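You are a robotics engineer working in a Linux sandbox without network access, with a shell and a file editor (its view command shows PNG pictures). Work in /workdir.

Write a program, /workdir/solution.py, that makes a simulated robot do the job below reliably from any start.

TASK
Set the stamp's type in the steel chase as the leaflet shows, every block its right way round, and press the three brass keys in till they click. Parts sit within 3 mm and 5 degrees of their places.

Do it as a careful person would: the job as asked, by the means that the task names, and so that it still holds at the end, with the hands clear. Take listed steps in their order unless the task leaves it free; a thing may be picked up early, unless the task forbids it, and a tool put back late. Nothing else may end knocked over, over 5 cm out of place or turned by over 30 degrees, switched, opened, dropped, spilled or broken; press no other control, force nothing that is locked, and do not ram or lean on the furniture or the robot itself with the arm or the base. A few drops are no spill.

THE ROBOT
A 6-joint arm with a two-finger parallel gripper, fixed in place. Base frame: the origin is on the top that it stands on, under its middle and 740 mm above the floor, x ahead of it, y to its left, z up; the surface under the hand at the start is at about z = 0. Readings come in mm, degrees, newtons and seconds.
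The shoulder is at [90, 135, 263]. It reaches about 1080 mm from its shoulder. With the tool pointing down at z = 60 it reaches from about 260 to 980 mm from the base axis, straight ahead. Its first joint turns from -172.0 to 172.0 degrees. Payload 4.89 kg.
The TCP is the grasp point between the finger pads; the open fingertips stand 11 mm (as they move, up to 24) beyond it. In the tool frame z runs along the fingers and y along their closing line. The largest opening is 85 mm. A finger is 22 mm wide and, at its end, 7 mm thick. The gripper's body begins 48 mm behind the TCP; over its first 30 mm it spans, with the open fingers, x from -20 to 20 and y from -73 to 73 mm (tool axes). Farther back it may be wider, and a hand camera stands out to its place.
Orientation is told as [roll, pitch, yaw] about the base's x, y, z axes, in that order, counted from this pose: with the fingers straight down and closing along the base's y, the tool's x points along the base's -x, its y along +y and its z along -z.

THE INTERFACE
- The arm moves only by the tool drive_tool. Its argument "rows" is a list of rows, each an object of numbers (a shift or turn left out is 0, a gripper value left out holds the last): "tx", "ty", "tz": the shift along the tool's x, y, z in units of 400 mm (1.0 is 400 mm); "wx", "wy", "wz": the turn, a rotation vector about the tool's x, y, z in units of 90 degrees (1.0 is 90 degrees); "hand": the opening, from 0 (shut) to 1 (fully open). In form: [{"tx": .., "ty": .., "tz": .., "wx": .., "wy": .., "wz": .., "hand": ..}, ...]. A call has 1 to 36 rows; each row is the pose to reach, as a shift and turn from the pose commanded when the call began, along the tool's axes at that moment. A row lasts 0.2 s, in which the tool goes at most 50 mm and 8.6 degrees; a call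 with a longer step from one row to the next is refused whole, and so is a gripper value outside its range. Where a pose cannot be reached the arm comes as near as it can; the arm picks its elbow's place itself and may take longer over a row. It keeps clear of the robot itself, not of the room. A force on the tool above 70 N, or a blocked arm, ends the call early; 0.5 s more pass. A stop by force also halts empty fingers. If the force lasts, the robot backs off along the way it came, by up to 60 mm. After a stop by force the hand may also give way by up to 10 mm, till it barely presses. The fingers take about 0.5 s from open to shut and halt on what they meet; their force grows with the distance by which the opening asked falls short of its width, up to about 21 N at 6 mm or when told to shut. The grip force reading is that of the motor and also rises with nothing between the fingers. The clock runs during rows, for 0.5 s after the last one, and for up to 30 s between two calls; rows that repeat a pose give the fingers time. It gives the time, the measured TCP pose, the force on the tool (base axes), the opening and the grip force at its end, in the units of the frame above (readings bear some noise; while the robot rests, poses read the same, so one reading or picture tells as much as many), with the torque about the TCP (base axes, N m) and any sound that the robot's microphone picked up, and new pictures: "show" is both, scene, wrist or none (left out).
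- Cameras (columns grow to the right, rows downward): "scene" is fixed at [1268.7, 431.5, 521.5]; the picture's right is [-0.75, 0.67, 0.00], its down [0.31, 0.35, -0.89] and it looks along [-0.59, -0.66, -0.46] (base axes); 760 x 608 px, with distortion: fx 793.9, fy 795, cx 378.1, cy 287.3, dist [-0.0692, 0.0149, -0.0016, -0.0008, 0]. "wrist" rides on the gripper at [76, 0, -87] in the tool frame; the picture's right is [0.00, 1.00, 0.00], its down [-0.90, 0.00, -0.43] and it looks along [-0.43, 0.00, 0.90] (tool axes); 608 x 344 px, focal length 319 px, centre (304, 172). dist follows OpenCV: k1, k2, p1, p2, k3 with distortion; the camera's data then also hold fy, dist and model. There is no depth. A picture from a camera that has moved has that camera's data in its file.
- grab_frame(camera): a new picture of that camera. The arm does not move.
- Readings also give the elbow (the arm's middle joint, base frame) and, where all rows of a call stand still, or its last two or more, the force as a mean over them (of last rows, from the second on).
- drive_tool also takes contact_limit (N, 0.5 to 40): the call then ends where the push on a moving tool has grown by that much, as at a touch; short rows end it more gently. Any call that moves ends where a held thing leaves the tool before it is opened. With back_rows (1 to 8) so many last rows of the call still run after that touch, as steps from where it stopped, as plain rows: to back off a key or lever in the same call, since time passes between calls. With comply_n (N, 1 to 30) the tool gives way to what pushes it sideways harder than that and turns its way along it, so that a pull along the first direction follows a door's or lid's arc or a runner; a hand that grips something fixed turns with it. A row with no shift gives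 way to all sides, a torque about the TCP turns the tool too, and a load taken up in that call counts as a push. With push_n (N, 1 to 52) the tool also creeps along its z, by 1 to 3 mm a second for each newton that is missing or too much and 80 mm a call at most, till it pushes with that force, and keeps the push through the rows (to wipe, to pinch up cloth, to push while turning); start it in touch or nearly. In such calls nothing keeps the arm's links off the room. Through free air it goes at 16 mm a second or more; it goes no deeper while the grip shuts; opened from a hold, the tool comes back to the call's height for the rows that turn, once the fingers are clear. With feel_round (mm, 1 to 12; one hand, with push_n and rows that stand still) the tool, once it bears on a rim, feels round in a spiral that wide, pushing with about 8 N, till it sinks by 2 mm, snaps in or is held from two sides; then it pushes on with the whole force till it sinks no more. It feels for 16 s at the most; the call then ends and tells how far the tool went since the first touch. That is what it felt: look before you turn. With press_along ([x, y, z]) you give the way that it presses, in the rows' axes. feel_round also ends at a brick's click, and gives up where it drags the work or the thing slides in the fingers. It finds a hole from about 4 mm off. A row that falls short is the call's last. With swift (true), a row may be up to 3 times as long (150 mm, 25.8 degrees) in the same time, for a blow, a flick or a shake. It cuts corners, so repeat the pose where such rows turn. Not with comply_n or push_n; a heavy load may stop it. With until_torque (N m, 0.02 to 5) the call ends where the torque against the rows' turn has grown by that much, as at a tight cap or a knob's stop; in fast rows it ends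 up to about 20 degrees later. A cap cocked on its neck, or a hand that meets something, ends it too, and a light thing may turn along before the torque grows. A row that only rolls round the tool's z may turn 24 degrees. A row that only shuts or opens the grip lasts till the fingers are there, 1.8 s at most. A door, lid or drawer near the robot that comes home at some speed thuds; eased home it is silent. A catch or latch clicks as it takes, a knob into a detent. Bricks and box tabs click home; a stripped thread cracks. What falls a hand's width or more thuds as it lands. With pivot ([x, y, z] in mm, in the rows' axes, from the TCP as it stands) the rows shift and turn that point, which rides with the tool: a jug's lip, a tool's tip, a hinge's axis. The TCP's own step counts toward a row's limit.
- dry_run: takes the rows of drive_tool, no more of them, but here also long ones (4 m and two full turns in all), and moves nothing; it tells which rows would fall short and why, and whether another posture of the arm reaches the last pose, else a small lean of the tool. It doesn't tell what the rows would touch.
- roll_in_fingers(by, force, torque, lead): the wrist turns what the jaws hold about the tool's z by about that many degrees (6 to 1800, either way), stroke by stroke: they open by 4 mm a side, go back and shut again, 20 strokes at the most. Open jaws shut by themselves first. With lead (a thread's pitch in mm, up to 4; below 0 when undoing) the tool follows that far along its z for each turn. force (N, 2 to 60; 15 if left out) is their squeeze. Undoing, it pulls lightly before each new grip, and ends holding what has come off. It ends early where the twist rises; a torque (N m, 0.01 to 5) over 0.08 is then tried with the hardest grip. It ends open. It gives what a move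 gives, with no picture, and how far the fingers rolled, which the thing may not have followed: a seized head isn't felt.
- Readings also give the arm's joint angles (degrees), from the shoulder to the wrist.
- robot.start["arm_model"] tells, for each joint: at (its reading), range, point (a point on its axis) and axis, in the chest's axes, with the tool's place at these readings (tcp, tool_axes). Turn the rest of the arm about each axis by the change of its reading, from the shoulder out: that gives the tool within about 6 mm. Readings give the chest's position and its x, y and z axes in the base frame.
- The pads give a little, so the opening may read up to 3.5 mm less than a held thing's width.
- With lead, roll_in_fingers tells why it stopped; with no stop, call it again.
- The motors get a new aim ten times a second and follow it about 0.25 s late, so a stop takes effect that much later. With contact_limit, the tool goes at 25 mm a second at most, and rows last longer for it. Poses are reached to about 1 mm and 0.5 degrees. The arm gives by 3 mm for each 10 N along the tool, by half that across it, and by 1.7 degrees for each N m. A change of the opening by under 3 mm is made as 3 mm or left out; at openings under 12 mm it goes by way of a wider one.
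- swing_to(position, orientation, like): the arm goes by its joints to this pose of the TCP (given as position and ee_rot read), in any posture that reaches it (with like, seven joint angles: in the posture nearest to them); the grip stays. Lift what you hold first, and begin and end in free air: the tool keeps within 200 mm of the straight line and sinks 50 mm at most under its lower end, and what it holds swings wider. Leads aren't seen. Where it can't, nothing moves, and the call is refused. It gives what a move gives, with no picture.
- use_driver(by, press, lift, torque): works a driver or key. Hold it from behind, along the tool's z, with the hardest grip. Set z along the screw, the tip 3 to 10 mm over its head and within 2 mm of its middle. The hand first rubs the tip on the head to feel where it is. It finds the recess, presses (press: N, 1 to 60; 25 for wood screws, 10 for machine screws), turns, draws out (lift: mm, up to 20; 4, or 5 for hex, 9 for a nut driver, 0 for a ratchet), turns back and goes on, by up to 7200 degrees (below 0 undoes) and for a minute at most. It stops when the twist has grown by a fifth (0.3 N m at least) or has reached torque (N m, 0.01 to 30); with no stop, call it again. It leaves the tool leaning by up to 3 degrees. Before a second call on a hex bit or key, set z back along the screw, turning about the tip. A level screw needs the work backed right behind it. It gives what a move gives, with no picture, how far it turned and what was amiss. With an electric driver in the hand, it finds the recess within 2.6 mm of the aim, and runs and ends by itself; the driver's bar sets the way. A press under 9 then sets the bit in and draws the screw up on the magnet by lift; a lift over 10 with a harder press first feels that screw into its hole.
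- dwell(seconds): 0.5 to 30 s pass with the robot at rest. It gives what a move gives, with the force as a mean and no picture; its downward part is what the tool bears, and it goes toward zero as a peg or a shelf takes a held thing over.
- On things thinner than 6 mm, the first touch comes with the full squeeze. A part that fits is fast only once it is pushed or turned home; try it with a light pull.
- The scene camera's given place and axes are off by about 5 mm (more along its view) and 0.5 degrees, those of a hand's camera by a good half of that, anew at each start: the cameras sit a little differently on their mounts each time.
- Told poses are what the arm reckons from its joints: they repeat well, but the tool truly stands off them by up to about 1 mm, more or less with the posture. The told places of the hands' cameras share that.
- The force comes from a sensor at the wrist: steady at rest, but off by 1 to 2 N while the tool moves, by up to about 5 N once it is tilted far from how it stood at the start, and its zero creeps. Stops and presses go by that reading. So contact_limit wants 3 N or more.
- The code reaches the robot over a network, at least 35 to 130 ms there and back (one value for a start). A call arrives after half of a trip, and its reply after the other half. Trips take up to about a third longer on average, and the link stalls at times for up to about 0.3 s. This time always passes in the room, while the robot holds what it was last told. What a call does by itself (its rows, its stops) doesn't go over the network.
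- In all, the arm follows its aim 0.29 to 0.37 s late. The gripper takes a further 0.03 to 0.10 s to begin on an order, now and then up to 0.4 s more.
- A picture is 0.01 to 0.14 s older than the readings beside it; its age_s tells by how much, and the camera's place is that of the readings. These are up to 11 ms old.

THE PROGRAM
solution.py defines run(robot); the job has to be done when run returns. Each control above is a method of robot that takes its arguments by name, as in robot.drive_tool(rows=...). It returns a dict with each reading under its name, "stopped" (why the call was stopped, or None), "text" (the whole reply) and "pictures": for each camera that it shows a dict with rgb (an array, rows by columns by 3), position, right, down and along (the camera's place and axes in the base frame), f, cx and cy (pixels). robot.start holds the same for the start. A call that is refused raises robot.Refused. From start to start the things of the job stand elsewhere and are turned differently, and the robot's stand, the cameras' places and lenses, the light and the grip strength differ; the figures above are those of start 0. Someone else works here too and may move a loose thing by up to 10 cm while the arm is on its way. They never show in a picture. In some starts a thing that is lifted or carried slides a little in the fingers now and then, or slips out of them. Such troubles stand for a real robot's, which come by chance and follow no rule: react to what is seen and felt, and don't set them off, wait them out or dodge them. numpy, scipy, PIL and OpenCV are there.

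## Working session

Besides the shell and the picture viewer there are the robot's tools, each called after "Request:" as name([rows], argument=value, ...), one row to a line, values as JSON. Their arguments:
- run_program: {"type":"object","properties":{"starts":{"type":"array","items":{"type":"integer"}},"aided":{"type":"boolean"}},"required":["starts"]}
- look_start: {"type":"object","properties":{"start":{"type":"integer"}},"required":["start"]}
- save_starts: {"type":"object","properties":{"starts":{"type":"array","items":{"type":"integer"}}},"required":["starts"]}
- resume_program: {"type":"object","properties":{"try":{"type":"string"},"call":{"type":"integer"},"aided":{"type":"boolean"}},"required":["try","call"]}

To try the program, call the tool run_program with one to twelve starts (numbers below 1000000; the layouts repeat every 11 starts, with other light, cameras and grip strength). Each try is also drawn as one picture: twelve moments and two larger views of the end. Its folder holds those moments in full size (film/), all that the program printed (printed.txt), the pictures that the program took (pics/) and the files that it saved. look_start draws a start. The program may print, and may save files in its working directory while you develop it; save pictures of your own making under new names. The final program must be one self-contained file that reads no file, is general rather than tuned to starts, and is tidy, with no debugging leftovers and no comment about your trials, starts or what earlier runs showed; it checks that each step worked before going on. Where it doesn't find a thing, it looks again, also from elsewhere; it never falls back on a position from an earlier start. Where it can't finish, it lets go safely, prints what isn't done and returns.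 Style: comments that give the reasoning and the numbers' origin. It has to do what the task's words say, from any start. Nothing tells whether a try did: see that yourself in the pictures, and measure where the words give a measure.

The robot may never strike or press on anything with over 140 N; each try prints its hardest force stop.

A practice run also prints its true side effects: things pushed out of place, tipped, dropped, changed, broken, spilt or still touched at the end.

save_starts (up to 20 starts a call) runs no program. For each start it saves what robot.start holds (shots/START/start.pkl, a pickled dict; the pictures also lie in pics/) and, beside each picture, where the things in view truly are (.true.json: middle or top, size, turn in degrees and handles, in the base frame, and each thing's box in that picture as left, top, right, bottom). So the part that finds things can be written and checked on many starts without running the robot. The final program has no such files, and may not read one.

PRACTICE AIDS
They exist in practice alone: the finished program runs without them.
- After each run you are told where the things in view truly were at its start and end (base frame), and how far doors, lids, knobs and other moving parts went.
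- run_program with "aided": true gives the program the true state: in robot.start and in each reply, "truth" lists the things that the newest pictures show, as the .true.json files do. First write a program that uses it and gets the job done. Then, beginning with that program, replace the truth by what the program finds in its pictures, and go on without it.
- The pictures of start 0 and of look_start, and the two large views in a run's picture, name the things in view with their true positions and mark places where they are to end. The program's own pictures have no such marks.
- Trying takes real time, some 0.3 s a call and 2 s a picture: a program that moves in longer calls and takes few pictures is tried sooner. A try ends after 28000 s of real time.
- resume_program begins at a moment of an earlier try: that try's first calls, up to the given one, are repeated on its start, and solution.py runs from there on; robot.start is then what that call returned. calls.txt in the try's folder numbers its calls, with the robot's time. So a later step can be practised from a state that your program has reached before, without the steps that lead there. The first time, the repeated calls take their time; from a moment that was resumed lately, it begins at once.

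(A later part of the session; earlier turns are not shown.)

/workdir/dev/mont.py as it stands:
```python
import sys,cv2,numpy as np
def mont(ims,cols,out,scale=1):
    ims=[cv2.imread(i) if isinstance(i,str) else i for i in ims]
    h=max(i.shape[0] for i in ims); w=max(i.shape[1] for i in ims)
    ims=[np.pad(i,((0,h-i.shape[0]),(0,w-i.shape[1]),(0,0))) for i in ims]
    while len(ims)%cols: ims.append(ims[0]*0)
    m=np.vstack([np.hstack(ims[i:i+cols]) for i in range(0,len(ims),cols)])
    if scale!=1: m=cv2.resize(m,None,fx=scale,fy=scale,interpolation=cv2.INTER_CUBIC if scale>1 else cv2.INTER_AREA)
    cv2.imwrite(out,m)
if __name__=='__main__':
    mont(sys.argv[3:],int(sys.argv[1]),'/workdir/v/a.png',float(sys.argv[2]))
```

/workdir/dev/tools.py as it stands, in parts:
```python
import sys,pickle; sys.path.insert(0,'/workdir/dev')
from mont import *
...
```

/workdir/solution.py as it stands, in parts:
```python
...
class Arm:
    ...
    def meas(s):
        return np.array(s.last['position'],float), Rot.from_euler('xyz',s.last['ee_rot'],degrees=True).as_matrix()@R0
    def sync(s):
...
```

View /workdir/v/a.png

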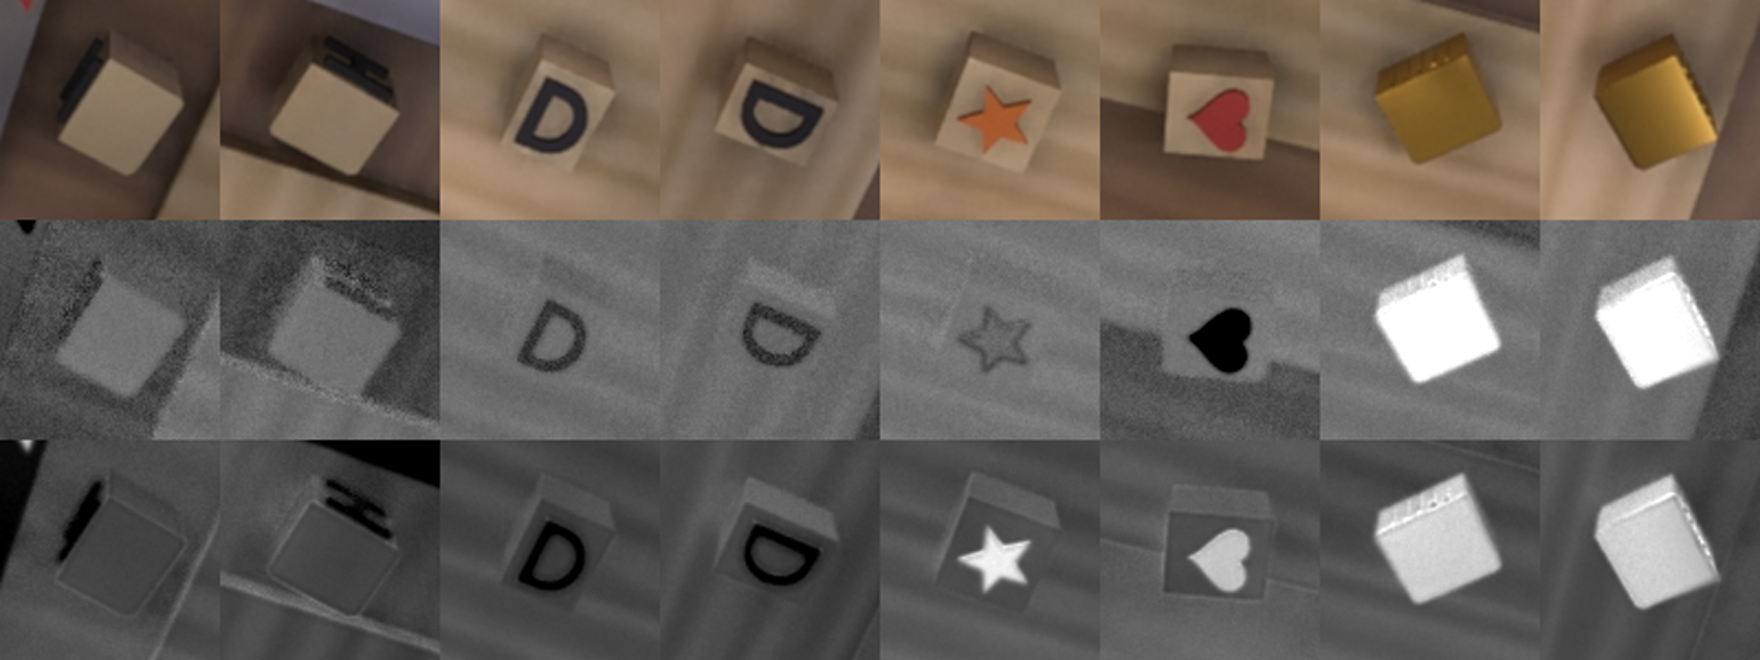

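```bash
mkdir -p /workdir/src; cd /workdir
cat > src/10_head.py <<'EOF'
"""Set the stamp's type in the steel chase and lock each row with its brass key.

The chase is found first and serves as the target on which the hand camera is
calibrated.  A survey then maps the table.  Every part is a small cuboid, so its
pose comes from fitting a cuboid's edges to close pictures from several sides.
A part that does not stand face up is turned over on a free patch of the table;
then it is taken from above, measured once more in the fingers, lowered into its
slot and slid up to its neighbour.  Lengths are in mm and angles in degrees.
"""
import itertools

import cv2
import numpy as np
from scipy import ndimage
from scipy.spatial.transform import Rotation

# ---------------------------------------------------------------- the job
# Chase frame: x points away from the red marks, y is "up" in the leaflet, and
# z = 0 is the underside.  A part is the right way round when its own axes
# (x its width, y up the glyph, z out of the face) lie along these.  The rows
# are the leaflet's steps 2 to 4, each read from the closed end (mirror writing).
ROWS = (("H", "A", "N", "D"), ("M", "A", "D", "E"), ("star", "moon", "heart", "tree"))

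# Sizes measured on close pictures of the parts.
WIDTH = {"H": 21.0, "A": 22.0, "N": 20.0, "D": 19.0, "M": 25.0, "E": 16.0,
         "star": 23.0, "moon": 18.0, "heart": 21.0, "tree": 20.0, "key": 16.0}
LENGTH = 24.0                       # every part, across the slot
BODY, RELIEF = 20.0, 3.0            # a block's wood, and the glyph raised on it
KEY_BODY, KEY_RIBS = 21.5, 0.5
CHASE = np.array([126.0, 138.0, 19.0])
SLOT = np.array([100.0, 25.0])
SLOT_Y = (44.0, 0.0, -44.0)
SLOT_FLOOR = 8.0
MARK = np.array([[-60.3, 7.0], [-52.3, 0.0], [-60.3, -7.0]])    # red triangle of a slot
BOARD = np.array([200.0, 200.0, 9.0])
LEAFLET = np.array([430.0, 303.0])
LEAFLET_LEAN = 28.0                 # back from the vertical

EX, EY, EZ = np.eye(3)


class Trouble(Exception):
    """A step did not work; the caller looks again and tries anew, or gives up."""


# ---------------------------------------------------------------- geometry
def unit(v):
    return v / np.maximum(np.linalg.norm(v, axis=-1, keepdims=True), 1e-9)


def dot(a, b):
    return np.sum(a * b, axis=-1)


def turn(axis, degrees=1.0):
    """Rotation matrix (or a stack of them) for axis * degrees."""
    vector = np.asarray(axis, float) * np.asarray(degrees, float)[..., None]
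    return Rotation.from_rotvec(vector, degrees=True).as_matrix()


def turn_vector(rotation):
    return Rotation.from_matrix(rotation).as_rotvec(degrees=True)


def angle_between(a, b):
    return np.degrees(np.arccos(np.clip(dot(unit(a), unit(b)), -1, 1)))


def frame(place=(0, 0, 0), axes=np.eye(3)):
    """4 x 4 pose (or a stack of them)."""
    place, axes = np.asarray(place, float), np.asarray(axes, float)
    pose = np.zeros(np.broadcast_shapes(place.shape[:-1], axes.shape[:-2]) + (4, 4))
    pose[..., :3, :3], pose[..., :3, 3], pose[..., 3, 3] = axes, place, 1
    return pose


def flat_frame(x, y, z, yaw):
    return frame((x, y, z), turn(EZ, yaw))


def nudge(step):
    """Small motion from three shifts and a rotation vector."""
    return frame(step[:3], turn(step[3:6]))


def inverse(pose):
    return np.linalg.inv(pose)


def carry(pose, points):
    """Points given in the pose's frame, in the frame outside."""
    points = np.asarray(points, float)
    if pose.ndim == 2:
        return points @ pose[:3, :3].T + pose[:3, 3]
    return points @ np.swapaxes(pose[:, :3, :3], 1, 2) + pose[:, None, :3, 3]


def yaw_of(pose):
    return np.degrees(np.arctan2(pose[1, 0], pose[0, 0]))


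def grid(*axes):
    return np.array(list(itertools.product(*axes)), float)


CORNERS = grid((-0.5, 0.5), (-0.5, 0.5), (-0.5, 0.5))


class Box:
    """A cuboid: the pose of its middle, and its size."""

    def __init__(self, pose, size):
        self.pose, self.size = pose, np.asarray(size, float)

    @property
    def middle(self):
        return self.pose[:3, 3]

    def corners(self):
        return carry(self.pose, CORNERS * self.size)

    def distance(self, points):
        """Signed distance of points from the surface."""
        beyond = np.abs((points - self.middle) @ self.pose[:3, :3]) - self.size / 2
        return np.linalg.norm(np.maximum(beyond, 0), axis=-1) + np.minimum(beyond.max(-1), 0)


EOF
cat > src/20_arm.py <<'EOF'
# ---------------------------------------------------------------- the arm
# Link sizes and joint ranges are those of robot.start["arm_model"], the ranges
# with a margin, which also keeps the elbow and the wrist off their singular poses.
SHOULDER = np.array([60.0, 0.0, 263.0])
UPPER_ARM, FOREARM, SIDE_STEP, WRIST, TOOL = 425.0, 392.0, 134.0, 100.0, 242.1
JOINT_LOW = np.array([-165, -85, 11, -55, 22, -169])
JOINT_HIGH = np.array([165, 105, 161, 255, 158, 169])
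DOWN = np.diag([-1.0, 1.0, -1.0])   # the tool's axes at ee_rot = 0
FULL_OPEN = 85.0
ROW_SHIFT, ROW_TURN = 45.0, 8.0     # just under what one row may take


def arm_plane(q1):
    """Outward and leftward directions of the plane in which the arm folds."""
    zero = np.zeros_like(q1)
    return (np.stack([np.cos(q1), np.sin(q1), zero], -1),
            np.stack([-np.sin(q1), np.cos(q1), zero], -1))


def joints_for(pose):
    """The six joint angles, elbow up, for a tool pose or a stack of them."""
    x, z = pose[..., :3, 0], pose[..., :3, 2]
    centre = pose[..., :3, 3] - TOOL * z - SHOULDER
    radius = np.maximum(np.hypot(centre[..., 0], centre[..., 1]), SIDE_STEP)
    q1 = np.arctan2(centre[..., 1], centre[..., 0]) - np.arcsin(SIDE_STEP / radius)
    out, left = arm_plane(q1)
    link = unit(np.cross(z, left))
    u, v = dot(centre - WRIST * link, out), (centre - WRIST * link)[..., 2]
    q3 = np.arccos(np.clip((u * u + v * v - UPPER_ARM ** 2 - FOREARM ** 2) / (2 * UPPER_ARM * FOREARM), -1, 1))
    q2 = np.arctan2(u, v) - np.arctan2(FOREARM * np.sin(q3), UPPER_ARM + FOREARM * np.cos(q3))
    q4 = q2 + q3 + np.arctan2(link[..., 2], dot(link, out))
    q5 = np.arccos(np.clip(dot(left, z), -1, 1))
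    q6 = np.arctan2(dot(np.cross(-link, x), z), dot(-link, x))
    return np.degrees(np.stack([q1, q2, q3, q4, q5, q6], -1))


def arm_at(joints):
    """Tool poses for a stack of joint angles, and the chain of points from elbow to wrist."""
    q = np.radians(joints).T[..., None]
    out, left = arm_plane(q[0, :, 0])
    elbow = SHOULDER + UPPER_ARM * (out * np.sin(q[1]) + EZ * np.cos(q[1]))
    cuff = elbow + FOREARM * (out * np.sin(q[1] + q[2]) + EZ * np.cos(q[1] + q[2]))
    link = out * np.cos(q[3] - q[1] - q[2]) + EZ * np.sin(q[3] - q[1] - q[2])
    knuckle = cuff + SIDE_STEP * left
    centre = knuckle + WRIST * link
    z = left * np.cos(q[4]) + np.cross(left, link) * np.sin(q[4])
    x = -link * np.cos(q[5]) - np.cross(z, link) * np.sin(q[5])
    return frame(centre + TOOL * z, np.stack([x, np.cross(z, x), z], -1)), (elbow, cuff, knuckle, centre)


def reachable(pose):
    joints = joints_for(pose)
    return np.all((joints > JOINT_LOW) & (joints < JOINT_HIGH), axis=-1)


def fingertip(gap):
    """How far the fingertips stand beyond the TCP: they swing on 57.5 mm links,
    which gives the stated 11 mm when open and 24 mm when nearly shut."""
    return np.sqrt(57.5 ** 2 - (gap / 2 - 5.5) ** 2) - 33.0


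class Arm:
    """drive_tool in terms of base-frame poses."""

    def __init__(self, robot):
        self.robot = robot
        self.reply = robot.start
        self.aim = self.pose
        self.opening = self.gap

    @property
    def pose(self):
        axes = Rotation.from_euler("xyz", self.reply["ee_rot"], degrees=True).as_matrix()
        return frame(self.reply["position"], axes @ DOWN)

    @property
    def gap(self):
        return self.reply["finger_gap"]

    @property
    def force(self):
        return np.array(self.reply.get("mean force", self.reply["ft_force"]), float)

    def drive(self, poses, opening=None, show=None, **options):
        """Run through the poses, one row each; gives the reason of a stop, or None."""
        poses = list(poses)
        if opening is not None:
            self.opening = opening
        while poses:
            rows, start = [], inverse(self.aim)
            while poses and len(rows) < 36:
                step = start @ poses[0]
                spin = turn_vector(step[:3, :3])
                if np.linalg.norm(spin) > 160:      # a rotation vector wraps at 180
                    break
                self.aim = poses.pop(0)
                values = [*step[:3, 3] / 400, *spin / 90, np.clip(self.opening / FULL_OPEN, 0, 1)]
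                rows.append(dict(zip(("tx", "ty", "tz", "wx", "wy", "wz", "hand"), map(float, values))))
            pictures = {"show": show} if show and not poses else {}
            self.reply = self.robot.drive_tool(rows=rows, **pictures, **options)
            # After a stop or a row that fell short, the arm's aim is where it stands.
            miss = inverse(self.aim) @ self.pose
            short = np.linalg.norm(miss[:3, 3]) > 4 or np.linalg.norm(turn_vector(miss[:3, :3])) > 2
            if self.reply["stopped"] or short:
                self.aim = self.pose
                return self.reply["stopped"] or "fell short"
        return None

    def line(self, goal, step=ROW_SHIFT, rest=0, **options):
        """Straight to the goal in rows of at most `step`, then `rest` rows standing still."""
        shift = goal[:3, 3] - self.aim[:3, 3]
        spin = turn_vector(goal[:3, :3] @ self.aim[:3, :3].T)
        count = int(max(np.linalg.norm(shift) / step, np.linalg.norm(spin) / ROW_TURN)) + 1
        part = np.minimum(np.arange(1, count + rest + 1) / count, 1)
        poses = frame(self.aim[:3, 3] + part[:, None] * shift, turn(spin, part) @ self.aim[:3, :3])
        return self.drive(poses, **options)

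    def shift(self, by, **options):
        return self.line(frame(by) @ self.aim, **options)

    def grip(self, opening, **options):
        """Three rows cover the fingers' 0.5 s of travel and their late start."""
        return self.drive([self.aim] * 3, opening, **options)

    def settle(self, goal, **options):
        """Go by the measured rest of the way, which takes out the tracking error."""
        self.aim = self.pose
        return self.line(goal, step=10, rest=2, **options)


EOF
cat > src/30_view.py <<'EOF'
# ---------------------------------------------------------------- pictures
# The hand camera in the tool frame, as stated: x right, y down, z along the view.
CAMERA = frame((76, 0, -87), np.array([[0, 1, 0], [-0.9028, 0, -0.43], [-0.43, 0, 0.9028]]).T)


class Mount:
    """How the hand camera truly sits, against the place that is told for it."""

    def __init__(self):
        self.error = np.eye(4)


class View:
    """One picture with its camera.  `mount` and `gap` are given for the hand camera."""

    def __init__(self, picture, mount=None, gap=None):
        self.data, self.mount, self.gap = picture, mount or Mount(), gap
        self.rgb = np.ascontiguousarray(picture["rgb"])
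        axes = np.stack([picture["right"], picture["down"], picture["along"]], 1)
        self.told = frame(picture["position"], Rotation.from_matrix(axes).as_matrix())
        self.open = np.ones(self.rgb.shape[:2], np.uint8)
        if gap is not None:
            self.mask_fingers()

    @property
    def pose(self):
        return self.told @ self.mount.error

    @property
    def eye(self):
        return self.pose[:3, 3]

    @property
    def tool(self):
        return self.told @ inverse(CAMERA)

    def mask_fingers(self):
        """Blank the pads and their links, 3 mm oversize for the mount's error."""
        inner, tip = self.gap / 2 - 2, fingertip(self.gap)
        for side in (-1, 1):
            for spans in (((-14, 14), (inner, inner + 17), (tip - 40, tip + 3)),
                          ((-22, 22), (inner - 6, inner + 38), (tip - 65, tip - 33))):
                outline = self.project(carry(self.tool, grid(*spans) * (1, side, 1)))
                cv2.fillConvexPoly(self.open, cv2.convexHull(outline.astype(np.int32)), 0)

    def project(self, points, pose=None):
        """Pixels of base-frame points; those behind the camera land far outside."""
        pose, c = self.pose if pose is None else pose, self.data
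        local = (np.asarray(points, float) - pose[:3, 3]) @ pose[:3, :3]
        depth = np.maximum(local[..., 2], 1e-3)
        x, y = np.clip(local[..., 0] / depth, -2, 2), np.clip(local[..., 1] / depth, -2, 2)
        if c.get("dist") is not None:
            k1, k2, p1, p2, k3 = c["dist"]
            r = x * x + y * y
            gain = 1 + r * (k1 + r * (k2 + r * k3))
            x, y = (x * gain + 2 * p1 * x * y + p2 * (r + 2 * x * x),
                    y * gain + 2 * p2 * x * y + p1 * (r + 2 * y * y))
        return np.stack([x * c["f"] + c["cx"] - 0.5, y * c.get("fy", c["f"]) + c["cy"] - 0.5], -1)

    def shows(self, pixels):
        """Which pixels lie in the picture and clear of the fingers."""
        return sample(self.open, pixels, cv2.INTER_NEAREST, cv2.BORDER_CONSTANT) > 0

    def colours(self, points):
        """Colours at base-frame points, and whether they are in sight."""
        pixels = self.project(points)
        return sample(self.rgb, pixels).astype(np.float32), self.shows(pixels)

    def contrast(self):
        """Brightness and two colour differences, each relative to the brightness around.
        Steps in them mark edges alike in shade and in glare."""
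        rgb = self.rgb.astype(np.float32)
        r, g, b = np.moveaxis(rgb, -1, 0)
        around = cv2.GaussianBlur(rgb.mean(-1), (0, 0), 14) + 12
        return np.stack([(r + g + b) / 3, 0.8 * (r - b), 0.8 * (2 * g - r - b)], -1) / around[..., None]


def sample(image, pixels, interpolation=cv2.INTER_LINEAR, border=cv2.BORDER_REPLICATE):
    """The image at pixels of any shape (..., 2).  remap wants sides under 32767."""
    flat = pixels.reshape(-1, 2).astype(np.float32)
    block = np.resize(flat, (len(flat) // 1024 + 1, 1024, 2))
    found = cv2.remap(image, block, None, interpolation, borderMode=border)
    return found.reshape((-1,) + image.shape[2:])[:len(flat)].reshape(pixels.shape[:-1] + image.shape[2:])


def warmth(rgb):
    """log(red / blue): about 0 on steel, paper and walls, 0.45 on wood, over 1 on brass."""
    return np.log((rgb[..., 0] + 8) / (rgb[..., 2] + 8))


def yellowness(rgb):
    """Green against red and blue: the table lies 0.1 below the pale wood, brass 0.3 above."""
    return np.log(rgb[..., 1] + 8) - 0.5 * np.log((rgb[..., 0] + 8) * (rgb[..., 2] + 8))


def ramp(value, low, high):
    return np.clip((value - low) / (high - low), 0, 1)


def blur(image, sigma):
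    return cv2.GaussianBlur(np.asarray(image, np.float32), (0, 0), sigma)


class Sheet:
    """A raster on the xy plane of a pose, to look at that plane from straight above."""

    def __init__(self, pose, half_x, half_y, cell):
        self.pose, self.cell = pose, cell
        self.half = np.array([round(half_x / cell), round(half_y / cell)])
        x, y = np.meshgrid(*[np.arange(-n, n + 1) * cell for n in self.half])
        self.local = np.stack([x, y, 0 * x], -1)
        self.points = carry(pose, self.local)

    def pixels(self, points):
        return carry(inverse(self.pose), points)[..., :2] / self.cell + self.half

    def stencil(self, polygons, yaw, reach):
        """Averaging kernel for polygons turned by yaw; `reach` is its half size."""
        half = int(reach / self.cell)
        kernel = np.zeros((2 * half + 1, 2 * half + 1), np.uint8)
        for polygon in polygons:
            corners = np.asarray(polygon) @ turn(EZ, yaw)[:2, :2].T / self.cell + half
            cv2.fillPoly(kernel, [np.round(corners * 16).astype(np.int32)], 255, cv2.LINE_AA, 4)
        return kernel.astype(np.float32) / kernel.sum()

    def average(self, image, polygons, yaw, reach):
        return cv2.filter2D(np.asarray(image, np.float32), -1, self.stencil(polygons, yaw, reach),
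                            borderType=cv2.BORDER_CONSTANT)

    def best_pose(self, score_at, yaws):
        """The best score over all cells and yaws, and the pose that has it."""
        best = (-np.inf, None)
        for yaw in yaws:
            _, score, _, (column, row) = cv2.minMaxLoc(np.asarray(score_at(yaw), np.float32))
            if score > best[0]:
                best = (score, self.pose @ flat_frame(*self.local[row, column], yaw))
        return best


def rectangle(x0, x1, y0, y1):
    return np.array([[x0, y0], [x1, y0], [x1, y1], [x0, y1]], float)


# ---------------------------------------------------------------- fitting edges
EDGE_STEP = 0.5     # px between the samples across an edge
FAINT_EDGE = 0.02   # contrast per px at which an edge counts half: twice the wood's grain


def find_edges(contrast, start, end, reach, darker):
    """Look across each stretch start-end (pixels) for the nearest clear step.
    Gives the stretches' normals, the steps' offsets along them, and their strengths.
    Where `darker` is not 0, only a step that darkens that way along the normal counts."""
    along = end - start
    normal = unit(along[:, ::-1] * (1, -1))
    count = int(np.ceil(reach / EDGE_STEP)) + 4
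    offsets = np.arange(-count, count + 1) * EDGE_STEP
    spots = start[:, None] + along[:, None] * np.linspace(0.05, 0.95, 7)[:, None]
    profile = sample(contrast, spots[:, :, None] + normal[:, None, None] * offsets[:, None]).mean(1)
    slope = ndimage.gaussian_filter1d(profile, 1.2, axis=1, order=1, mode="nearest") / EDGE_STEP
    strength = np.linalg.norm(slope, axis=-1) * (slope[..., 0] * darker[:, None] <= 0)
    before, here, after = strength[:, :-2], strength[:, 1:-1], strength[:, 2:]
    near = np.exp(-0.5 * (offsets[1:-1] / (0.7 * reach)) ** 2) * (np.abs(offsets[1:-1]) <= reach + EDGE_STEP)
    merit = (here > before) & (here >= after)
    merit = merit * near * here / (here + 2 * FAINT_EDGE)
    rows, best = np.arange(len(start)), merit.argmax(1)
    before, here, after = before[rows, best], here[rows, best], after[rows, best]
    vertex = 0.5 * (before - after) / np.minimum(before - 2 * here + after, -1e-6)
    return normal, offsets[1:-1][best] + np.clip(vertex, -1, 1) * EDGE_STEP, here * (merit[rows, best] > 0)


def fit_edges(views, contrasts, edges, place, guess, spread, reaches):
    """Least squares of a model's edges against the pictures.

    edges(x, view) gives the stretches in sight (n, 2, 3) with their weights and polarity;
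    place(x, view, points) takes such points to pixels; `spread` is how far each
    parameter may stray from `guess`.  The search narrows through `reaches` (px).
    Gives the parameters and the share of the edges that the pictures bear out."""
    guess = np.asarray(guess, float)
    x, spread, support = guess.copy(), np.asarray(spread, float), 0.0
    for reach in reaches:
        slopes, misses, weights, total = [], [], [], 1e-9
        for view, contrast in zip(views, contrasts):
            ends, weight, darker = edges(x, view)
            pixels = place(x, view, ends)
            keep = view.shows(pixels).all(1) & (weight > 0)
            if not keep.any():
                continue
            pixels, weight, middles = pixels[keep], weight[keep], ends[keep].mean(1)
            normal, offset, strength = find_edges(contrast, pixels[:, 0], pixels[:, 1], reach, darker[keep])
            here = place(x, view, middles)
            slopes.append(np.stack([dot(place(x + 0.01 * e, view, middles) - here, normal) / 0.01
                                    for e in np.eye(len(x))], 1))
            misses.append(offset)
            weights.append(weight * strength ** 2 / (strength ** 2 + FAINT_EDGE ** 2))
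            total += weight.sum()
        if not slopes:
            return x, 0.0
        slopes, misses, weights = map(np.concatenate, (slopes, misses, weights))
        step = np.zeros_like(x)
        for scale in (reach, reach / 2, reach / 3, reach / 3):
            # Cauchy weights shed stray edges; a good one is taken to be right to 0.4 px.
            robust = weights / (1 + ((misses - slopes @ step) / scale) ** 2) / 0.4 ** 2
            step = np.linalg.solve(slopes.T @ (slopes * robust[:, None]) + np.diag(spread ** -2),
                                   slopes.T @ (robust * misses) + (guess - x) / spread ** 2)
        x += step
        support = np.sum(weights * np.exp(-0.5 * ((misses - slopes @ step) / 0.7) ** 2)) / total
    return x, support


def split(start, end, pieces, trim):
    """Stretches (n, 2, 3) along an edge, short of its ends by the share `trim`."""
    cuts = np.linspace(trim, 1 - trim, pieces + 1)[:, None]
    points = np.asarray(start) * (1 - cuts) + np.asarray(end) * cuts
    return np.stack([points[:-1], points[1:]], 1)


EOF
cat > src/40_chase.py <<'EOF'
# ---------------------------------------------------------------- the chase
def chase_hints(view):
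    """Places that may be the chase, best first: a grey patch of its size with wood all round.
    The ring lies well out, as a low camera smears the chase's side over the table."""
    sheet = Sheet(frame((200, 0, CHASE[2] / 2)), 950, 1100, 6.0)
    rgb, seen = view.colours(sheet.points)
    warm = warmth(rgb)
    wood = np.percentile(warm[seen], 85) if seen.any() else 0.0
    grey = ramp(blur(warm, 0.7), wood - 0.2, wood - 0.38) * seen
    white = ramp(rgb.mean(-1) / np.median(rgb.mean(-1)[seen & (warm > wood - 0.15)]), 1.2, 1.7)
    inside = sheet.average(grey * (1 - 0.6 * white), [rectangle(-50, 50, -50, 50)], 0, 80)
    ring = [sheet.average(np.where(seen, grey, 0.4), [rectangle(115, 150, -55, 55)], yaw, 170)
            for yaw in range(0, 360, 45)]
    ring = np.sort(ring, axis=0)
    score = (inside - 0.5 * ring[-2] - ring.mean(0)) * (np.linalg.norm(sheet.points, axis=-1) < 1050)
    peaks = (score == ndimage.maximum_filter(score, 25)) & (score > 0.1)
    return list(sheet.points[peaks][np.argsort(-score[peaks])][:3])


def spot_chase(view, near):
    """The chase's rough pose from one picture: grey inside its outline, red at its marks."""
    sheet = Sheet(frame((near[0], near[1], CHASE[2])), 260, 260, 2.0)
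    rgb, seen = view.colours(sheet.points)
    if seen.mean() < 0.05:
        return None
    wood = np.percentile(warmth(rgb)[seen], 80)
    grey = np.where(seen, ramp(warmth(rgb), wood - 0.18, wood - 0.33), 0.4)
    red = ramp(np.log((rgb[..., 0] + 8) / (rgb[..., 1] + 8)), 0.4, 0.7) * seen
    x, y = CHASE[:2] / 2
    ring = [rectangle(-x, x, y + 6, y + 16), rectangle(-x, x, -y - 16, -y - 6),
            rectangle(x + 6, x + 16, -y, y), rectangle(-x - 16, -x - 6, -y, y)]

    def score(yaw):
        return (sheet.average(grey, [rectangle(-x, x, -y, y)], yaw, 110) - sheet.average(grey, ring, yaw, 110)
                + sheet.average(red, [MARK + (0, row) for row in SLOT_Y], yaw, 110))

    _, pose = sheet.best_pose(score, range(0, 360, 6))
    best, pose = sheet.best_pose(score, yaw_of(pose) + np.arange(-4, 5))
    return pose @ frame((0, 0, -CHASE[2])) if best > 0.6 else None


def chase_edges():
    """Stretches on the chase's top: outline, slot rims and marks.  A rim also has the
    normal of the wall under it."""
    outlines = [(rectangle(*np.outer(CHASE[:2], (-0.5, 0.5)).ravel()), 0.06, False)]
    outlines += [(rectangle(*np.outer(SLOT, (-0.5, 0.5)).ravel()) + (0, row), 0.04, True) for row in SLOT_Y]
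    outlines += [(MARK + (0, row), 0.2, False) for row in SLOT_Y]
    ends, walls = [], []
    for outline, trim, rim in outlines:
        corners = np.c_[outline, np.full(len(outline), CHASE[2])]
        for a, b in zip(corners, np.roll(corners, -1, 0)):
            ends.append(split(a, b, max(1, int(np.linalg.norm(b - a) / 11)), trim))
            walls += [np.cross(EZ, unit(b - a)) * rim] * len(ends[-1])
    return np.concatenate(ends), np.array(walls)


CHASE_EDGES, CHASE_WALLS = chase_edges()


def hidden_by(boxes, eye, points):
    """Which points lie behind one of the boxes (grown by 1 mm), seen from the eye."""
    hidden = np.zeros(points.shape[:-1], bool)
    for box in boxes:
        back = inverse(box.pose)
        start, way = carry(back, points), carry(back, eye) - carry(back, points) + 1e-9
        a, b = (-box.size / 2 - 1 - start) / way, (box.size / 2 + 1 - start) / way
        hidden |= np.maximum(np.minimum(a, b).max(-1), 0) < np.minimum(np.maximum(a, b).min(-1), 1)
    return hidden


def fit_chase(views, pose, reaches, cover=(), calibrate=False):
    """Refine the chase's pose, leaving out what the boxes in `cover` hide.  With
    `calibrate`, the camera's mount is solved for too.  Gives pose, mount error, support."""
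    error = views[0].mount.error

    def chase_at(x):
        return pose @ flat_frame(*x[:4])

    def error_at(x):
        return error @ nudge(x[4:]) if calibrate else error

    def edges(x, view):
        middles = CHASE_EDGES.mean(1)
        sight = unit(carry(inverse(chase_at(x)), view.eye) - middles)
        rim = CHASE_WALLS.any(1)
        # Top and floor shine alike, so a rim shows only by the dark wall under it.
        weight = np.where(rim, ramp(dot(sight, CHASE_WALLS), 0.1, 0.25), 1.0)
        weight *= ~hidden_by(cover, view.eye, carry(chase_at(x), CHASE_EDGES)).any(1)
        return CHASE_EDGES, weight, rim * 1.0

    def place(x, view, points):
        return view.project(carry(chase_at(x), points), view.told @ error_at(x))

    spread = [20, 20, 2, 10] + ([4, 4, 4, 0.6, 0.6, 0.6] if calibrate else [])
    x, support = fit_edges(views, [v.contrast() for v in views], edges, place,
                           np.zeros(len(spread)), spread, reaches)
    return chase_at(x), error_at(x), support


EOF
cat > dev/lib.py <<'EOF'
import glob,pickle,sys,json,time
sys.path.insert(0,'/workdir/dev')
from mont import mont
for _f in sorted(glob.glob('/workdir/src/*.py')): exec(compile(open(_f).read(),_f,'exec'))
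def start(i): return pickle.load(open(f'/workdir/shots/{i}/start.pkl','rb'))
def bgr(v): return np.ascontiguousarray(v.rgb[...,::-1])
def gray3(a,lo=0,hi=1): return np.repeat((ramp(a,lo,hi)*255).astype(np.uint8)[...,None],3,2)
EOF
python3 - <<'EOF'
exec(open('/workdir/dev/lib.py').read())
q=np.random.uniform(JOINT_LOW,JOINT_HIGH,(5,6)); q[:,1]=30;q[:,2]=100;q[:,3]=130+np.random.randn(5)*30
print(np.abs(joints_for(arm_at(q)[0])-q).max())
for i in range(31):
    t=time.time(); h=chase_hints(View(start(i)['pictures']['scene'])); print(i%11,[np.round(x[:2]).astype(int).tolist() for x in h],end=' | ')
print(time.time()-t)
L=pickle.load(open('runs/005_start5/log.pkl','rb'))
m=Mount()
V=[View(l['pictures']['wrist'],m,l['finger_gap']) for l in L[:7]]
print((V[0].tool[:3,3]-L[0]['position']))
for v in V[:3]:
    t=time.time();p=spot_chase(v,[173,472]); print(p[:3,3],yaw_of(p),time.time()-t)
for v in V:
    q,_,s=fit_chase([v],p,(8,5,3,2,1.5)); print(q[:3,3].round(2),yaw_of(q).round(2),s)
q,e,s=fit_chase(V,p,(8,6,4,3,2,1.5,1.5),calibrate=True); print(q[:3,3].round(2),yaw_of(q).round(2),s,e[:3,3],turn_vector(e[:3,:3]))
m.error=e
for v in V:
    q2,_,s=fit_chase([v],q,(3,2,1.5)); print(q2[:3,3].round(2),yaw_of(q2).round(2),s)
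EOF
```

```text
2.842170943040401e-14
0 [[716, -132], [104, -120]] | 1 [[692, -42], [344, -294]] | 2 [[386, -594], [338, -918], [938, -414]] | 3 [[404, -582], [-682, 408]] | 4 [[704, -30], [74, -108], [950, 390]] | 5 [[176, 462], [458, 636], [692, 684]] | 6 [[488, -150], [674, -396], [188, -366]] | 7 [[422, -210]] | 8 [[446, -552], [392, -864], [218, -1026]] | 9 [[626, -378]] | 10 [[572, -444], [524, -780], [368, -978]] | 0 [[722, -114], [368, -402], [608, 330]] | 1 [[698, -24], [872, -306], [410, 420]] | 2 [[386, -588], [332, -918]] | 3 [[422, -594], [650, -204]] | 4 [[734, -42], [134, -12], [1040, -144]] | 5 [[170, 468], [440, 630], [674, 678]] | 6 [[452, -198], [644, -450], [134, -420]] | 7 [[404, -216], [50, 72], [590, -468]] | 8 [[458, -564]] | 9 [[632, -366], [176, -270]] | 10 [[554, -450], [1040, -132]] | 0 [[698, -138], [890, -396], [92, -126]] | 1 [[680, -36], [860, -312], [344, -276]] | 2 [[404, -576], [350, -912], [-10, -492]] | 3 [[392, -588], [884, -402], [350, -918]] | 4 [[734, -48], [566, 402]] | 5 [[170, 462], [446, 654], [-10, 66]] | 6 [[428, -186], [638, -450], [14, -30]] | 7 [[392, -234], [584, -486], [8, 0]] | 8 [[452, -570], [776, -324], [638, -138]] | 0.07748937606811523
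[-0.1268535  -0.09000723 -0.35244823]
[175. 474.   0.] -90.00000000000001 0.591787576675415
[171. 472.   0.] -91.00000000000003 0.5812864303588867
[173. 470.   0.] -91.00000000000003 0.5759046077728271
[174.98 473.3   -1.32] -90.22 0.9111472723278227
[172.15 473.34  -1.31] -90.22 0.919330758530483
[172.02 470.73  -2.16] -90.2 0.9762460239298452
[175.11 470.83  -1.62] -90.26 0.9645971955971064
[174.64 473.44  -2.14] -90.14 0.9734487679893629
[172.48 473.52  -1.  ] -90.26 0.8765146558521112
[172.56 470.81  -2.13] -90.15 0.9720046839244745
[173.6  472.06  -0.94] -90.12 0.9183428522458299 [-2.19761577 -0.77474336 -1.22109039] [ 0.0627592   0.23305239 -0.02639186]
[173.56 471.99  -0.66] -90.12 0.9155129512351033
[173.45 471.9   -0.66] -90.12 0.9261389344921392
[173.45 472.04  -1.51] -90.1 0.9812273075107536
[173.57 472.    -0.96] -90.16 0.9530015906453883
[173.61 472.14  -0.93] -90.11 0.9740584098580208
[173.72 471.98  -0.72] -90.12 0.879960661834444
[173.59 472.11  -0.92] -90.12 0.9758471401461547
```

```bash
cd /workdir; cat > src/60_world.py <<'EOF'
# ---------------------------------------------------------------- what is in the way
# The robot's own foot plate and the post on it, measured on pictures.
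ROBOT_STAND = (Box(frame((30, -45, 50)), (320, 350, 110)), Box(frame((-85, -165, 500)), (80, 80, 1000)))
CLUTTER_HEIGHT = 60.0       # taken for all that is not bare wood: a cloth, a tray, the unseen
TALLEST = 300.0             # the leaflet's top stands at 268; above this the air is free


def hand_spheres(gap):
    """The hand as spheres (x, y, z, radius) in the tool frame, measured on scene pictures.
    The fingers are given to size, the rest with 5 mm to spare."""
    inner, tip = gap / 2, fingertip(gap)
    finger = np.concatenate([
        grid(np.linspace(-11, 11, 7), (inner, inner + 3.5, inner + 7), (tip, tip - 4), (0,)),
        grid((-11, 11), (inner, inner + 7), tip - np.array([9, 14, 20, 28, 36]), (0,)),
        grid((-8, 0, 8), (inner + 13,), tip - np.array([7, 14, 22, 30]), (0,)),
        [(0, inner + 20, tip - 52, 20), (0, inner, tip - 58, 24), (0, 40 + 0.2 * gap, -48, 21),
         (0, 52 + 0.08 * gap, -72, 21)]])
    camera = [(x, y, z, 6) for x, z in ((64, -98), (75, -116), (98, -101), (88, -80)) for y in (-14, 14)]
    body = [(81, 0, -98, 20), (52, 0, -117, 14), (-43, 0, -103, 23), (0, 0, -75, 28), (0, 0, -110, 46),
            (0, 0, -145, 44), (0, 0, -180, 50), (0, 0, -215, 48)]
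    return np.concatenate([finger, finger * (1, -1, 1, 1), camera, body,
                           grid((-55, -31), (-18, 18), (-122, -84), (6,))])


class World:
    """The things on the table, as far as they are known."""

    def __init__(self):
        self.chase = None       # pose
        self.leaflet = None     # Box
        self.boards = []        # Boxes
        self.parts = []         # the loose Parts
        self.placed = {}        # (row, index in the row) -> Part in the chase
        self.sheet = None       # raster of the table, with the signed distance to clutter
        self.room = None

    @property
    def table(self):
        return 0.0 if self.chase is None else self.chase[2, 3]

    @property
    def chase_box(self):
        return Box(self.chase @ frame((0, 0, CHASE[2] / 2)), CHASE)

    def furniture(self):
        return [*ROBOT_STAND] + ([self.leaflet] if self.leaflet else [])

    def boxes(self, without=()):
        parts = [p.hull() for p in self.parts + list(self.placed.values()) if p not in without]
        return self.furniture() + self.boards + parts + ([] if self.chase is None else [self.chase_box])

    def distance(self, points, without=()):
        """From points to the nearest thing.  Till the table is mapped, all low air counts as full."""
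        height = points[..., 2] - self.table
        if self.sheet is None:
            return height - TALLEST
        beside = sample(self.room, self.sheet.pixels(points))
        nearest = np.minimum(height, np.maximum(beside, height - CLUTTER_HEIGHT))
        low, high = points.reshape(-1, 3).min(0) - 70, points.reshape(-1, 3).max(0) + 70
        for box in self.boxes(without):
            corners = box.corners()
            if np.all(corners.max(0) > low) and np.all(corners.min(0) < high):
                nearest = np.minimum(nearest, box.distance(points))
        return nearest

    def clearance(self, poses, gap, without=(), load=None):
        """Least distance from arm, hand and `load` (a Box in the tool frame) to anything,
        for each of a stack of tool poses."""
        spheres = hand_spheres(gap)
        if load is not None:
            spheres = np.concatenate([spheres, np.c_[load.corners(), np.zeros(8)]])
        hand = (self.distance(carry(poses, spheres[:, :3]), without) - spheres[:, 3]).min(1)
        elbow, cuff, knuckle, centre = arm_at(joints_for(poses))[1]
        links = np.stack([cuff + share * (elbow - cuff) for share in (0, 0.15, 0.3, 0.5)]
                         + [(cuff + knuckle) / 2, knuckle, (knuckle + centre) / 2, centre], 1)
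        arm = links[..., 2] - self.table - CLUTTER_HEIGHT / 2
        for box in self.furniture():
            arm = np.minimum(arm, box.distance(links))
        return np.minimum(hand, arm.min(1) - 65)       # 65: the joint housings' radius and a margin

    def route(self, start, goal, gap, load=None):
        """Rows from start to goal.  They run by the joints, so that none passes its range;
        the shoulder lifts the hand on the way by as little as keeps it clear."""
        first, last = joints_for(start), joints_for(goal)
        need = min(15.0, self.clearance(np.stack([start, goal]), gap, load=load).min() - 1.5)
        for lift in (0, 2, 4, 7, 11, 16, 22, 30, 40):
            up = np.array([0, -lift, 0, -lift, 0, 0])
            stops = np.array([first, first + up, last + up, last])
            joints = np.concatenate([np.linspace(a, b, int(np.abs(b - a).max() / 0.3) + 2)
                                     for a, b in zip(stops, stops[1:])])
            poses = arm_at(joints)[0]
            spin = Rotation.from_matrix(np.swapaxes(poses[:-1, :3, :3], 1, 2) @ poses[1:, :3, :3]).magnitude()
            shift = np.linalg.norm(np.diff(poses[:, :3, 3], axis=0), axis=1)
            rows = np.r_[0, np.cumsum(np.maximum(shift / ROW_SHIFT, np.degrees(spin) / ROW_TURN))]

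            def every(share):
                marks = np.linspace(0, rows[-1], int(rows[-1] / share) + 2)[1:]
                return arm_at(np.stack([np.interp(marks, rows, q) for q in joints.T], 1))[0]

            path = every(0.3)
            # Close to its two ends the path can be no clearer than they are.
            away = np.minimum(*[np.linalg.norm(path[:, :3, 3] - end[:3, 3], axis=1) for end in (start, goal)])
            if np.all(self.clearance(path, gap, load=load) >= np.clip(0.3 * away - 10 + need, need, 15)):
                return list(every(1.0))
        raise Trouble("no clear way for the arm")

    def viewpoint(self, target, way, distance, start, without=(), gap=FULL_OPEN):
        """A tool pose that shows the target from about the direction `way` and that far off.
        The tool stays upright and turns little where it can; it leans where reach or room demand."""
        leans = [np.eye(3)] + [turn(turn(EZ, side) @ EY, lean) for lean in (12, 25, 38, 50)
                               for side in range(0, 360, 30)]
        axes = (np.array(leans)[:, None] @ turn(EZ, np.arange(0, 360, 15)) @ DOWN).reshape(-1, 1, 3, 3)
        # Where in the picture (tangents right and down; the fingers begin at 0.14 down), and how far.
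        spots = grid((-0.4, -0.2, 0, 0.2, 0.4), (-0.28, -0.1, 0.02), (1, 1.2, 1.5, 2))
        rays = unit(np.c_[spots[:, :2], np.ones(len(spots))]) * distance * spots[:, 2:]
        places = target - (axes @ carry(CAMERA, rays)[..., None])[..., 0]
        poses = frame(places, axes).reshape(-1, 4, 4)
        spots = np.tile(spots, (len(axes), 1))
        eyes = (poses @ CAMERA)[:, :3, 3]
        cost = (angle_between(eyes - target, way) + 0.2 * angle_between(poses[:, :3, 2], -EZ)
                + 45 * (spots[:, 2] - 1) + 40 * (spots[:, 0] ** 2 + spots[:, 1] ** 2)
                + 0.06 * np.abs(joints_for(poses)[:, 5] - joints_for(start)[5]))
        order = [i for i in np.argsort(cost + 1e6 * ~reachable(poses))[:6000]]
        tall = [box for box in self.furniture() if box.distance(target) > 0]
        for batch in np.array_split(order, 60):
            good = reachable(poses[batch]) & (self.clearance(poses[batch], gap, without) > 12)
            for i in batch[good]:
                if not hidden_by(tall, eyes[i], target):
                    return poses[i]
        raise Trouble("no place to look from")


EOF
python3 - <<'EOF'
import re
s=open('/workdir/src/60_world.py').read()
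s=s.replace("order = [i for i in np.argsort(cost + 1e6 * ~reachable(poses))[:6000]]","order = np.argsort(cost + 1e6 * ~reachable(poses))[:6000]")
open('/workdir/src/60_world.py','w').write(s)
EOF
cat > dev/build.sh <<'EOF'
#!/bin/bash
# build.sh [extra dev file]: concatenates src into solution.py
cd /workdir; cat src/*.py $1 > solution.py; python3 -m py_compile solution.py && wc -l solution.py
EOF
chmod +x dev/build.sh
cat > dev/collect.py <<'EOF'
import pickle, time
def run(robot):
    t0=time.time()
    arm=Arm(robot); w=World(); m=Mount(); log=[]
    def look(T,tag,gap=85):
        rows=w.route(arm.aim,T,gap); r=arm.drive(rows+[rows[-1]]*2,85,show='wrist')
        if r: print('STOP',r,tag)
        log.append(dict(arm.reply,tag=tag)); return View(arm.reply['pictures']['wrist'],m,arm.gap)
    hint=chase_hints(View(robot.start['pictures']['scene']))[0]
    v=look(w.viewpoint(hint,EZ,420,arm.aim),'first')
    w.chase=spot_chase(v,hint); w.chase,_,s=fit_chase([v],w.chase,(5,3,2,1.5)); print('chase',w.chase[:3,3],yaw_of(w.chase),s)
    for x,y in ((0,140),(-290,140),(-290,-110),(0,-110),(290,-110),(290,140)):
        try: look(w.viewpoint(carry(w.chase,(x,y,0)),EZ,420,arm.aim),'survey')
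        except Trouble as e: print(e,x,y)
    w.sheet=Sheet(w.chase,600,450,3.); w.room=np.full(w.sheet.points.shape[:2],100,np.float32)
    lf=w.chase@frame((10,175,0),turn(EX,-28))@frame((0,70,150)); w.leaflet=Box(lf,(480,140,320))
    class P:
        def __init__(s,c): s.b=Box(frame(c),(30,30,26))
        def hull(s): return s.b
    T=[t for t in robot.start['truth'] if 'block' in t['name'] or 'key' in t['name']]
    w.parts=[P(t['centre']) for t in T]
    c=carry(w.chase,(0,0,19)); az0=np.degrees(np.arctan2(c[1],c[0]))
    def way(az,off): return turn(EZ,az)@turn(EY,off)@EX*0+np.array([np.cos(np.radians(az))*np.sin(np.radians(off)),np.sin(np.radians(az))*np.sin(np.radians(off)),np.cos(np.radians(off))])
    for yaw,tilt,d in ((-130,0,200),(-45,22,200),(45,-15,220),(130,0,200)):
        R=turn(EZ,az0+yaw)@turn(EY,tilt)@DOWN
        look(frame(c-R@carry(CAMERA,(0,-15,d)),R),'chase')
    for k,t in enumerate(T):
        p=np.array(t['centre']); az=np.degrees(np.arctan2(-p[1],-p[0]))
        A=(-120,0,120) if k%2 else (120,0,-120)
        for a in A:
            try: look(w.viewpoint(p,way(az+a,38),160,arm.aim),(t['name'],t['centre']))
            except Trouble as e: print(e,t['name'],a)
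    if robot.start['truth'][0]['centre'][0]==568:
        w.leaflet=None
        for p,a in (((180,-210,100),0),((180,-210,100),-70),((180,120,100),0),((180,120,100),60),((-100,-210,100),-80),((180,-50,100),0)):
            try: look(w.viewpoint(np.array(p,float),way(a,40),300,arm.aim),'plate')
            except Trouble as e: print(e)
    pickle.dump(log,open('log.pkl','wb')); print(time.time()-t0)
EOF
dev/build.sh dev/collect.py
```

```text
742 solution.py
```

Request:
run_program(starts=[7,12], aided=true)

```text
start 7: the program ran to its end; ended at 195 s after 58 calls; force stops 0; side effects: none; picture: runs/006_start7/film.png
truly, at the start (base frame, mm): letter h block middle [568.0, -253.0, 21.0], turned -176.0 degrees; letter a block middle [731.0, -169.0, 21.0], turned -48.0 degrees; letter n block middle [656.0, -381.0, 10.0], turned 171.0 degrees; letter d block middle [568.0, -189.0, 21.0], turned 175.0 degrees; letter m block middle [696.0, -253.0, 21.0], turned -88.0 degrees; letter a block middle [473.0, -357.0, 12.0], turned -14.0 degrees; letter d block middle [665.0, -188.0, 21.0], turned 151.0 degrees; letter e block middle [729.0, -323.0, 21.0], turned 6.0 degrees; star block middle [206.0, -255.0, 21.0], turned -177.0 degrees; moon block middle [345.0, -322.0, 12.0], turned 109.0 degrees; heart block middle [197.0, -380.0, 12.0], turned -15.0 degrees; tree block middle [271.0, -270.0, 21.0], turned -36.0 degrees; brass key middle [307.0, -167.0, 12.0], turned -23.0 degrees; brass key middle [293.0, -224.0, 17.0], turned 19.0 degrees; brass key middle [133.0, -250.0, 17.0], turned -178.0 degrees
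truly, at the end (base frame, mm): letter h block middle [568.0, -253.0, 21.0], turned -176.0 degrees; letter a block middle [731.0, -169.0, 21.0], turned -48.0 degrees; letter n block middle [656.0, -381.0, 10.0], turned 171.0 degrees; letter d block middle [568.0, -189.0, 21.0], turned 175.0 degrees; letter m block middle [627.0, -230.0, 21.0], turned -86.0 degrees; letter a block middle [473.0, -357.0, 12.0], turned -14.0 degrees; letter d block middle [665.0, -188.0, 21.0], turned 151.0 degrees; letter e block middle [729.0, -323.0, 21.0], turned 6.0 degrees; star block middle [206.0, -255.0, 21.0], turned -177.0 degrees; moon block middle [345.0, -322.0, 12.0], turned 109.0 degrees; heart block middle [197.0, -380.0, 12.0], turned -15.0 degrees; tree block middle [271.0, -270.0, 21.0], turned -36.0 degrees; brass key middle [307.0, -167.0, 12.0], turned -23.0 degrees; brass key middle [293.0, -224.0, 17.0], turned 19.0 degrees; brass key middle [133.0, -250.0, 17.0], turned -178.0 degrees; ornament board middle [206.0, -255.0, 5.0], turned -171.0 degrees
chase [ 4.24151503e+02 -2.26476130e+02 -2.40751871e-01] -179.94926130118174 0.9802375446360531
STOP fell short survey
no clear way for the arm 290 140
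no clear way for the arm letter n block 0
no clear way for the arm letter n block -120
no clear way for the arm star block 120
STOP fell short ('brass key', [307.0, -167.0, 12.0])
no clear way for the arm brass key 0
STOP fell short plate
122.19378399848938

start 12: the program ran to its end; ended at 194 s after 58 calls; force stops 0; side effects: none; picture: runs/006_start12/film.png
truly, at the start (base frame, mm): letter h block middle [800.0, -23.0, 12.0], turned -114.0 degrees; letter a block middle [1093.0, -71.0, 12.0], turned 103.0 degrees; letter n block middle [941.0, -103.0, 21.0], turned -174.0 degrees; letter d block middle [868.0, 11.0, 21.0], turned 175.0 degrees; letter m block middle [996.0, -53.0, 21.0], turned -88.0 degrees; letter a block middle [760.0, -158.0, 12.0], turned 162.0 degrees; letter d block middle [932.0, 11.0, 21.0], turned 6.0 degrees; letter e block middle [1076.0, -11.0, 12.0], turned 31.0 degrees; star block middle [512.0, -53.0, 21.0], turned 174.0 degrees; moon block middle [684.0, -146.0, 12.0], turned -151.0 degrees; heart block middle [474.0, -129.0, 21.0], turned -179.0 degrees; tree block middle [532.0, -148.0, 21.0], turned -107.0 degrees; brass key middle [624.0, 53.0, 8.0], turned -123.0 degrees; brass key middle [545.0, 86.0, 8.0], turned -138.0 degrees; brass key middle [429.0, 33.0, 17.0], turned -83.0 degrees; ornament board middle [512.0, -53.0, 5.0], turned -180.0 degrees
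truly, at the end (base frame, mm): letter h block middle [800.0, -23.0, 12.0], turned -114.0 degrees; letter a block middle [1093.0, -71.0, 12.0], turned 103.0 degrees; letter n block middle [941.0, -103.0, 21.0], turned -174.0 degrees; letter d block middle [868.0, 11.0, 21.0], turned 175.0 degrees; letter m block middle [996.0, -53.0, 21.0], turned -88.0 degrees; letter a block middle [760.0, -158.0, 12.0], turned 162.0 degrees; letter d block middle [932.0, 11.0, 21.0], turned 6.0 degrees; letter e block middle [1076.0, -11.0, 12.0], turned 31.0 degrees; star block middle [512.0, -53.0, 21.0], turned 174.0 degrees; moon block middle [684.0, -146.0, 12.0], turned -151.0 degrees; heart block middle [474.0, -129.0, 21.0], turned -179.0 degrees; tree block middle [532.0, -148.0, 21.0], turned -107.0 degrees; brass key middle [624.0, 53.0, 8.0], turned -123.0 degrees; brass key middle [545.0, 86.0, 8.0], turned -138.0 degrees; brass key middle [429.0, 33.0, 17.0], turned -83.0 degrees; ornament board middle [512.0, -53.0, 5.0], turned -180.0 degrees
chase [ 7.24137355e+02 -2.43341194e+01  2.23573605e-01] 179.84124559048496 0.9675449539660227
125.52078676223755
```

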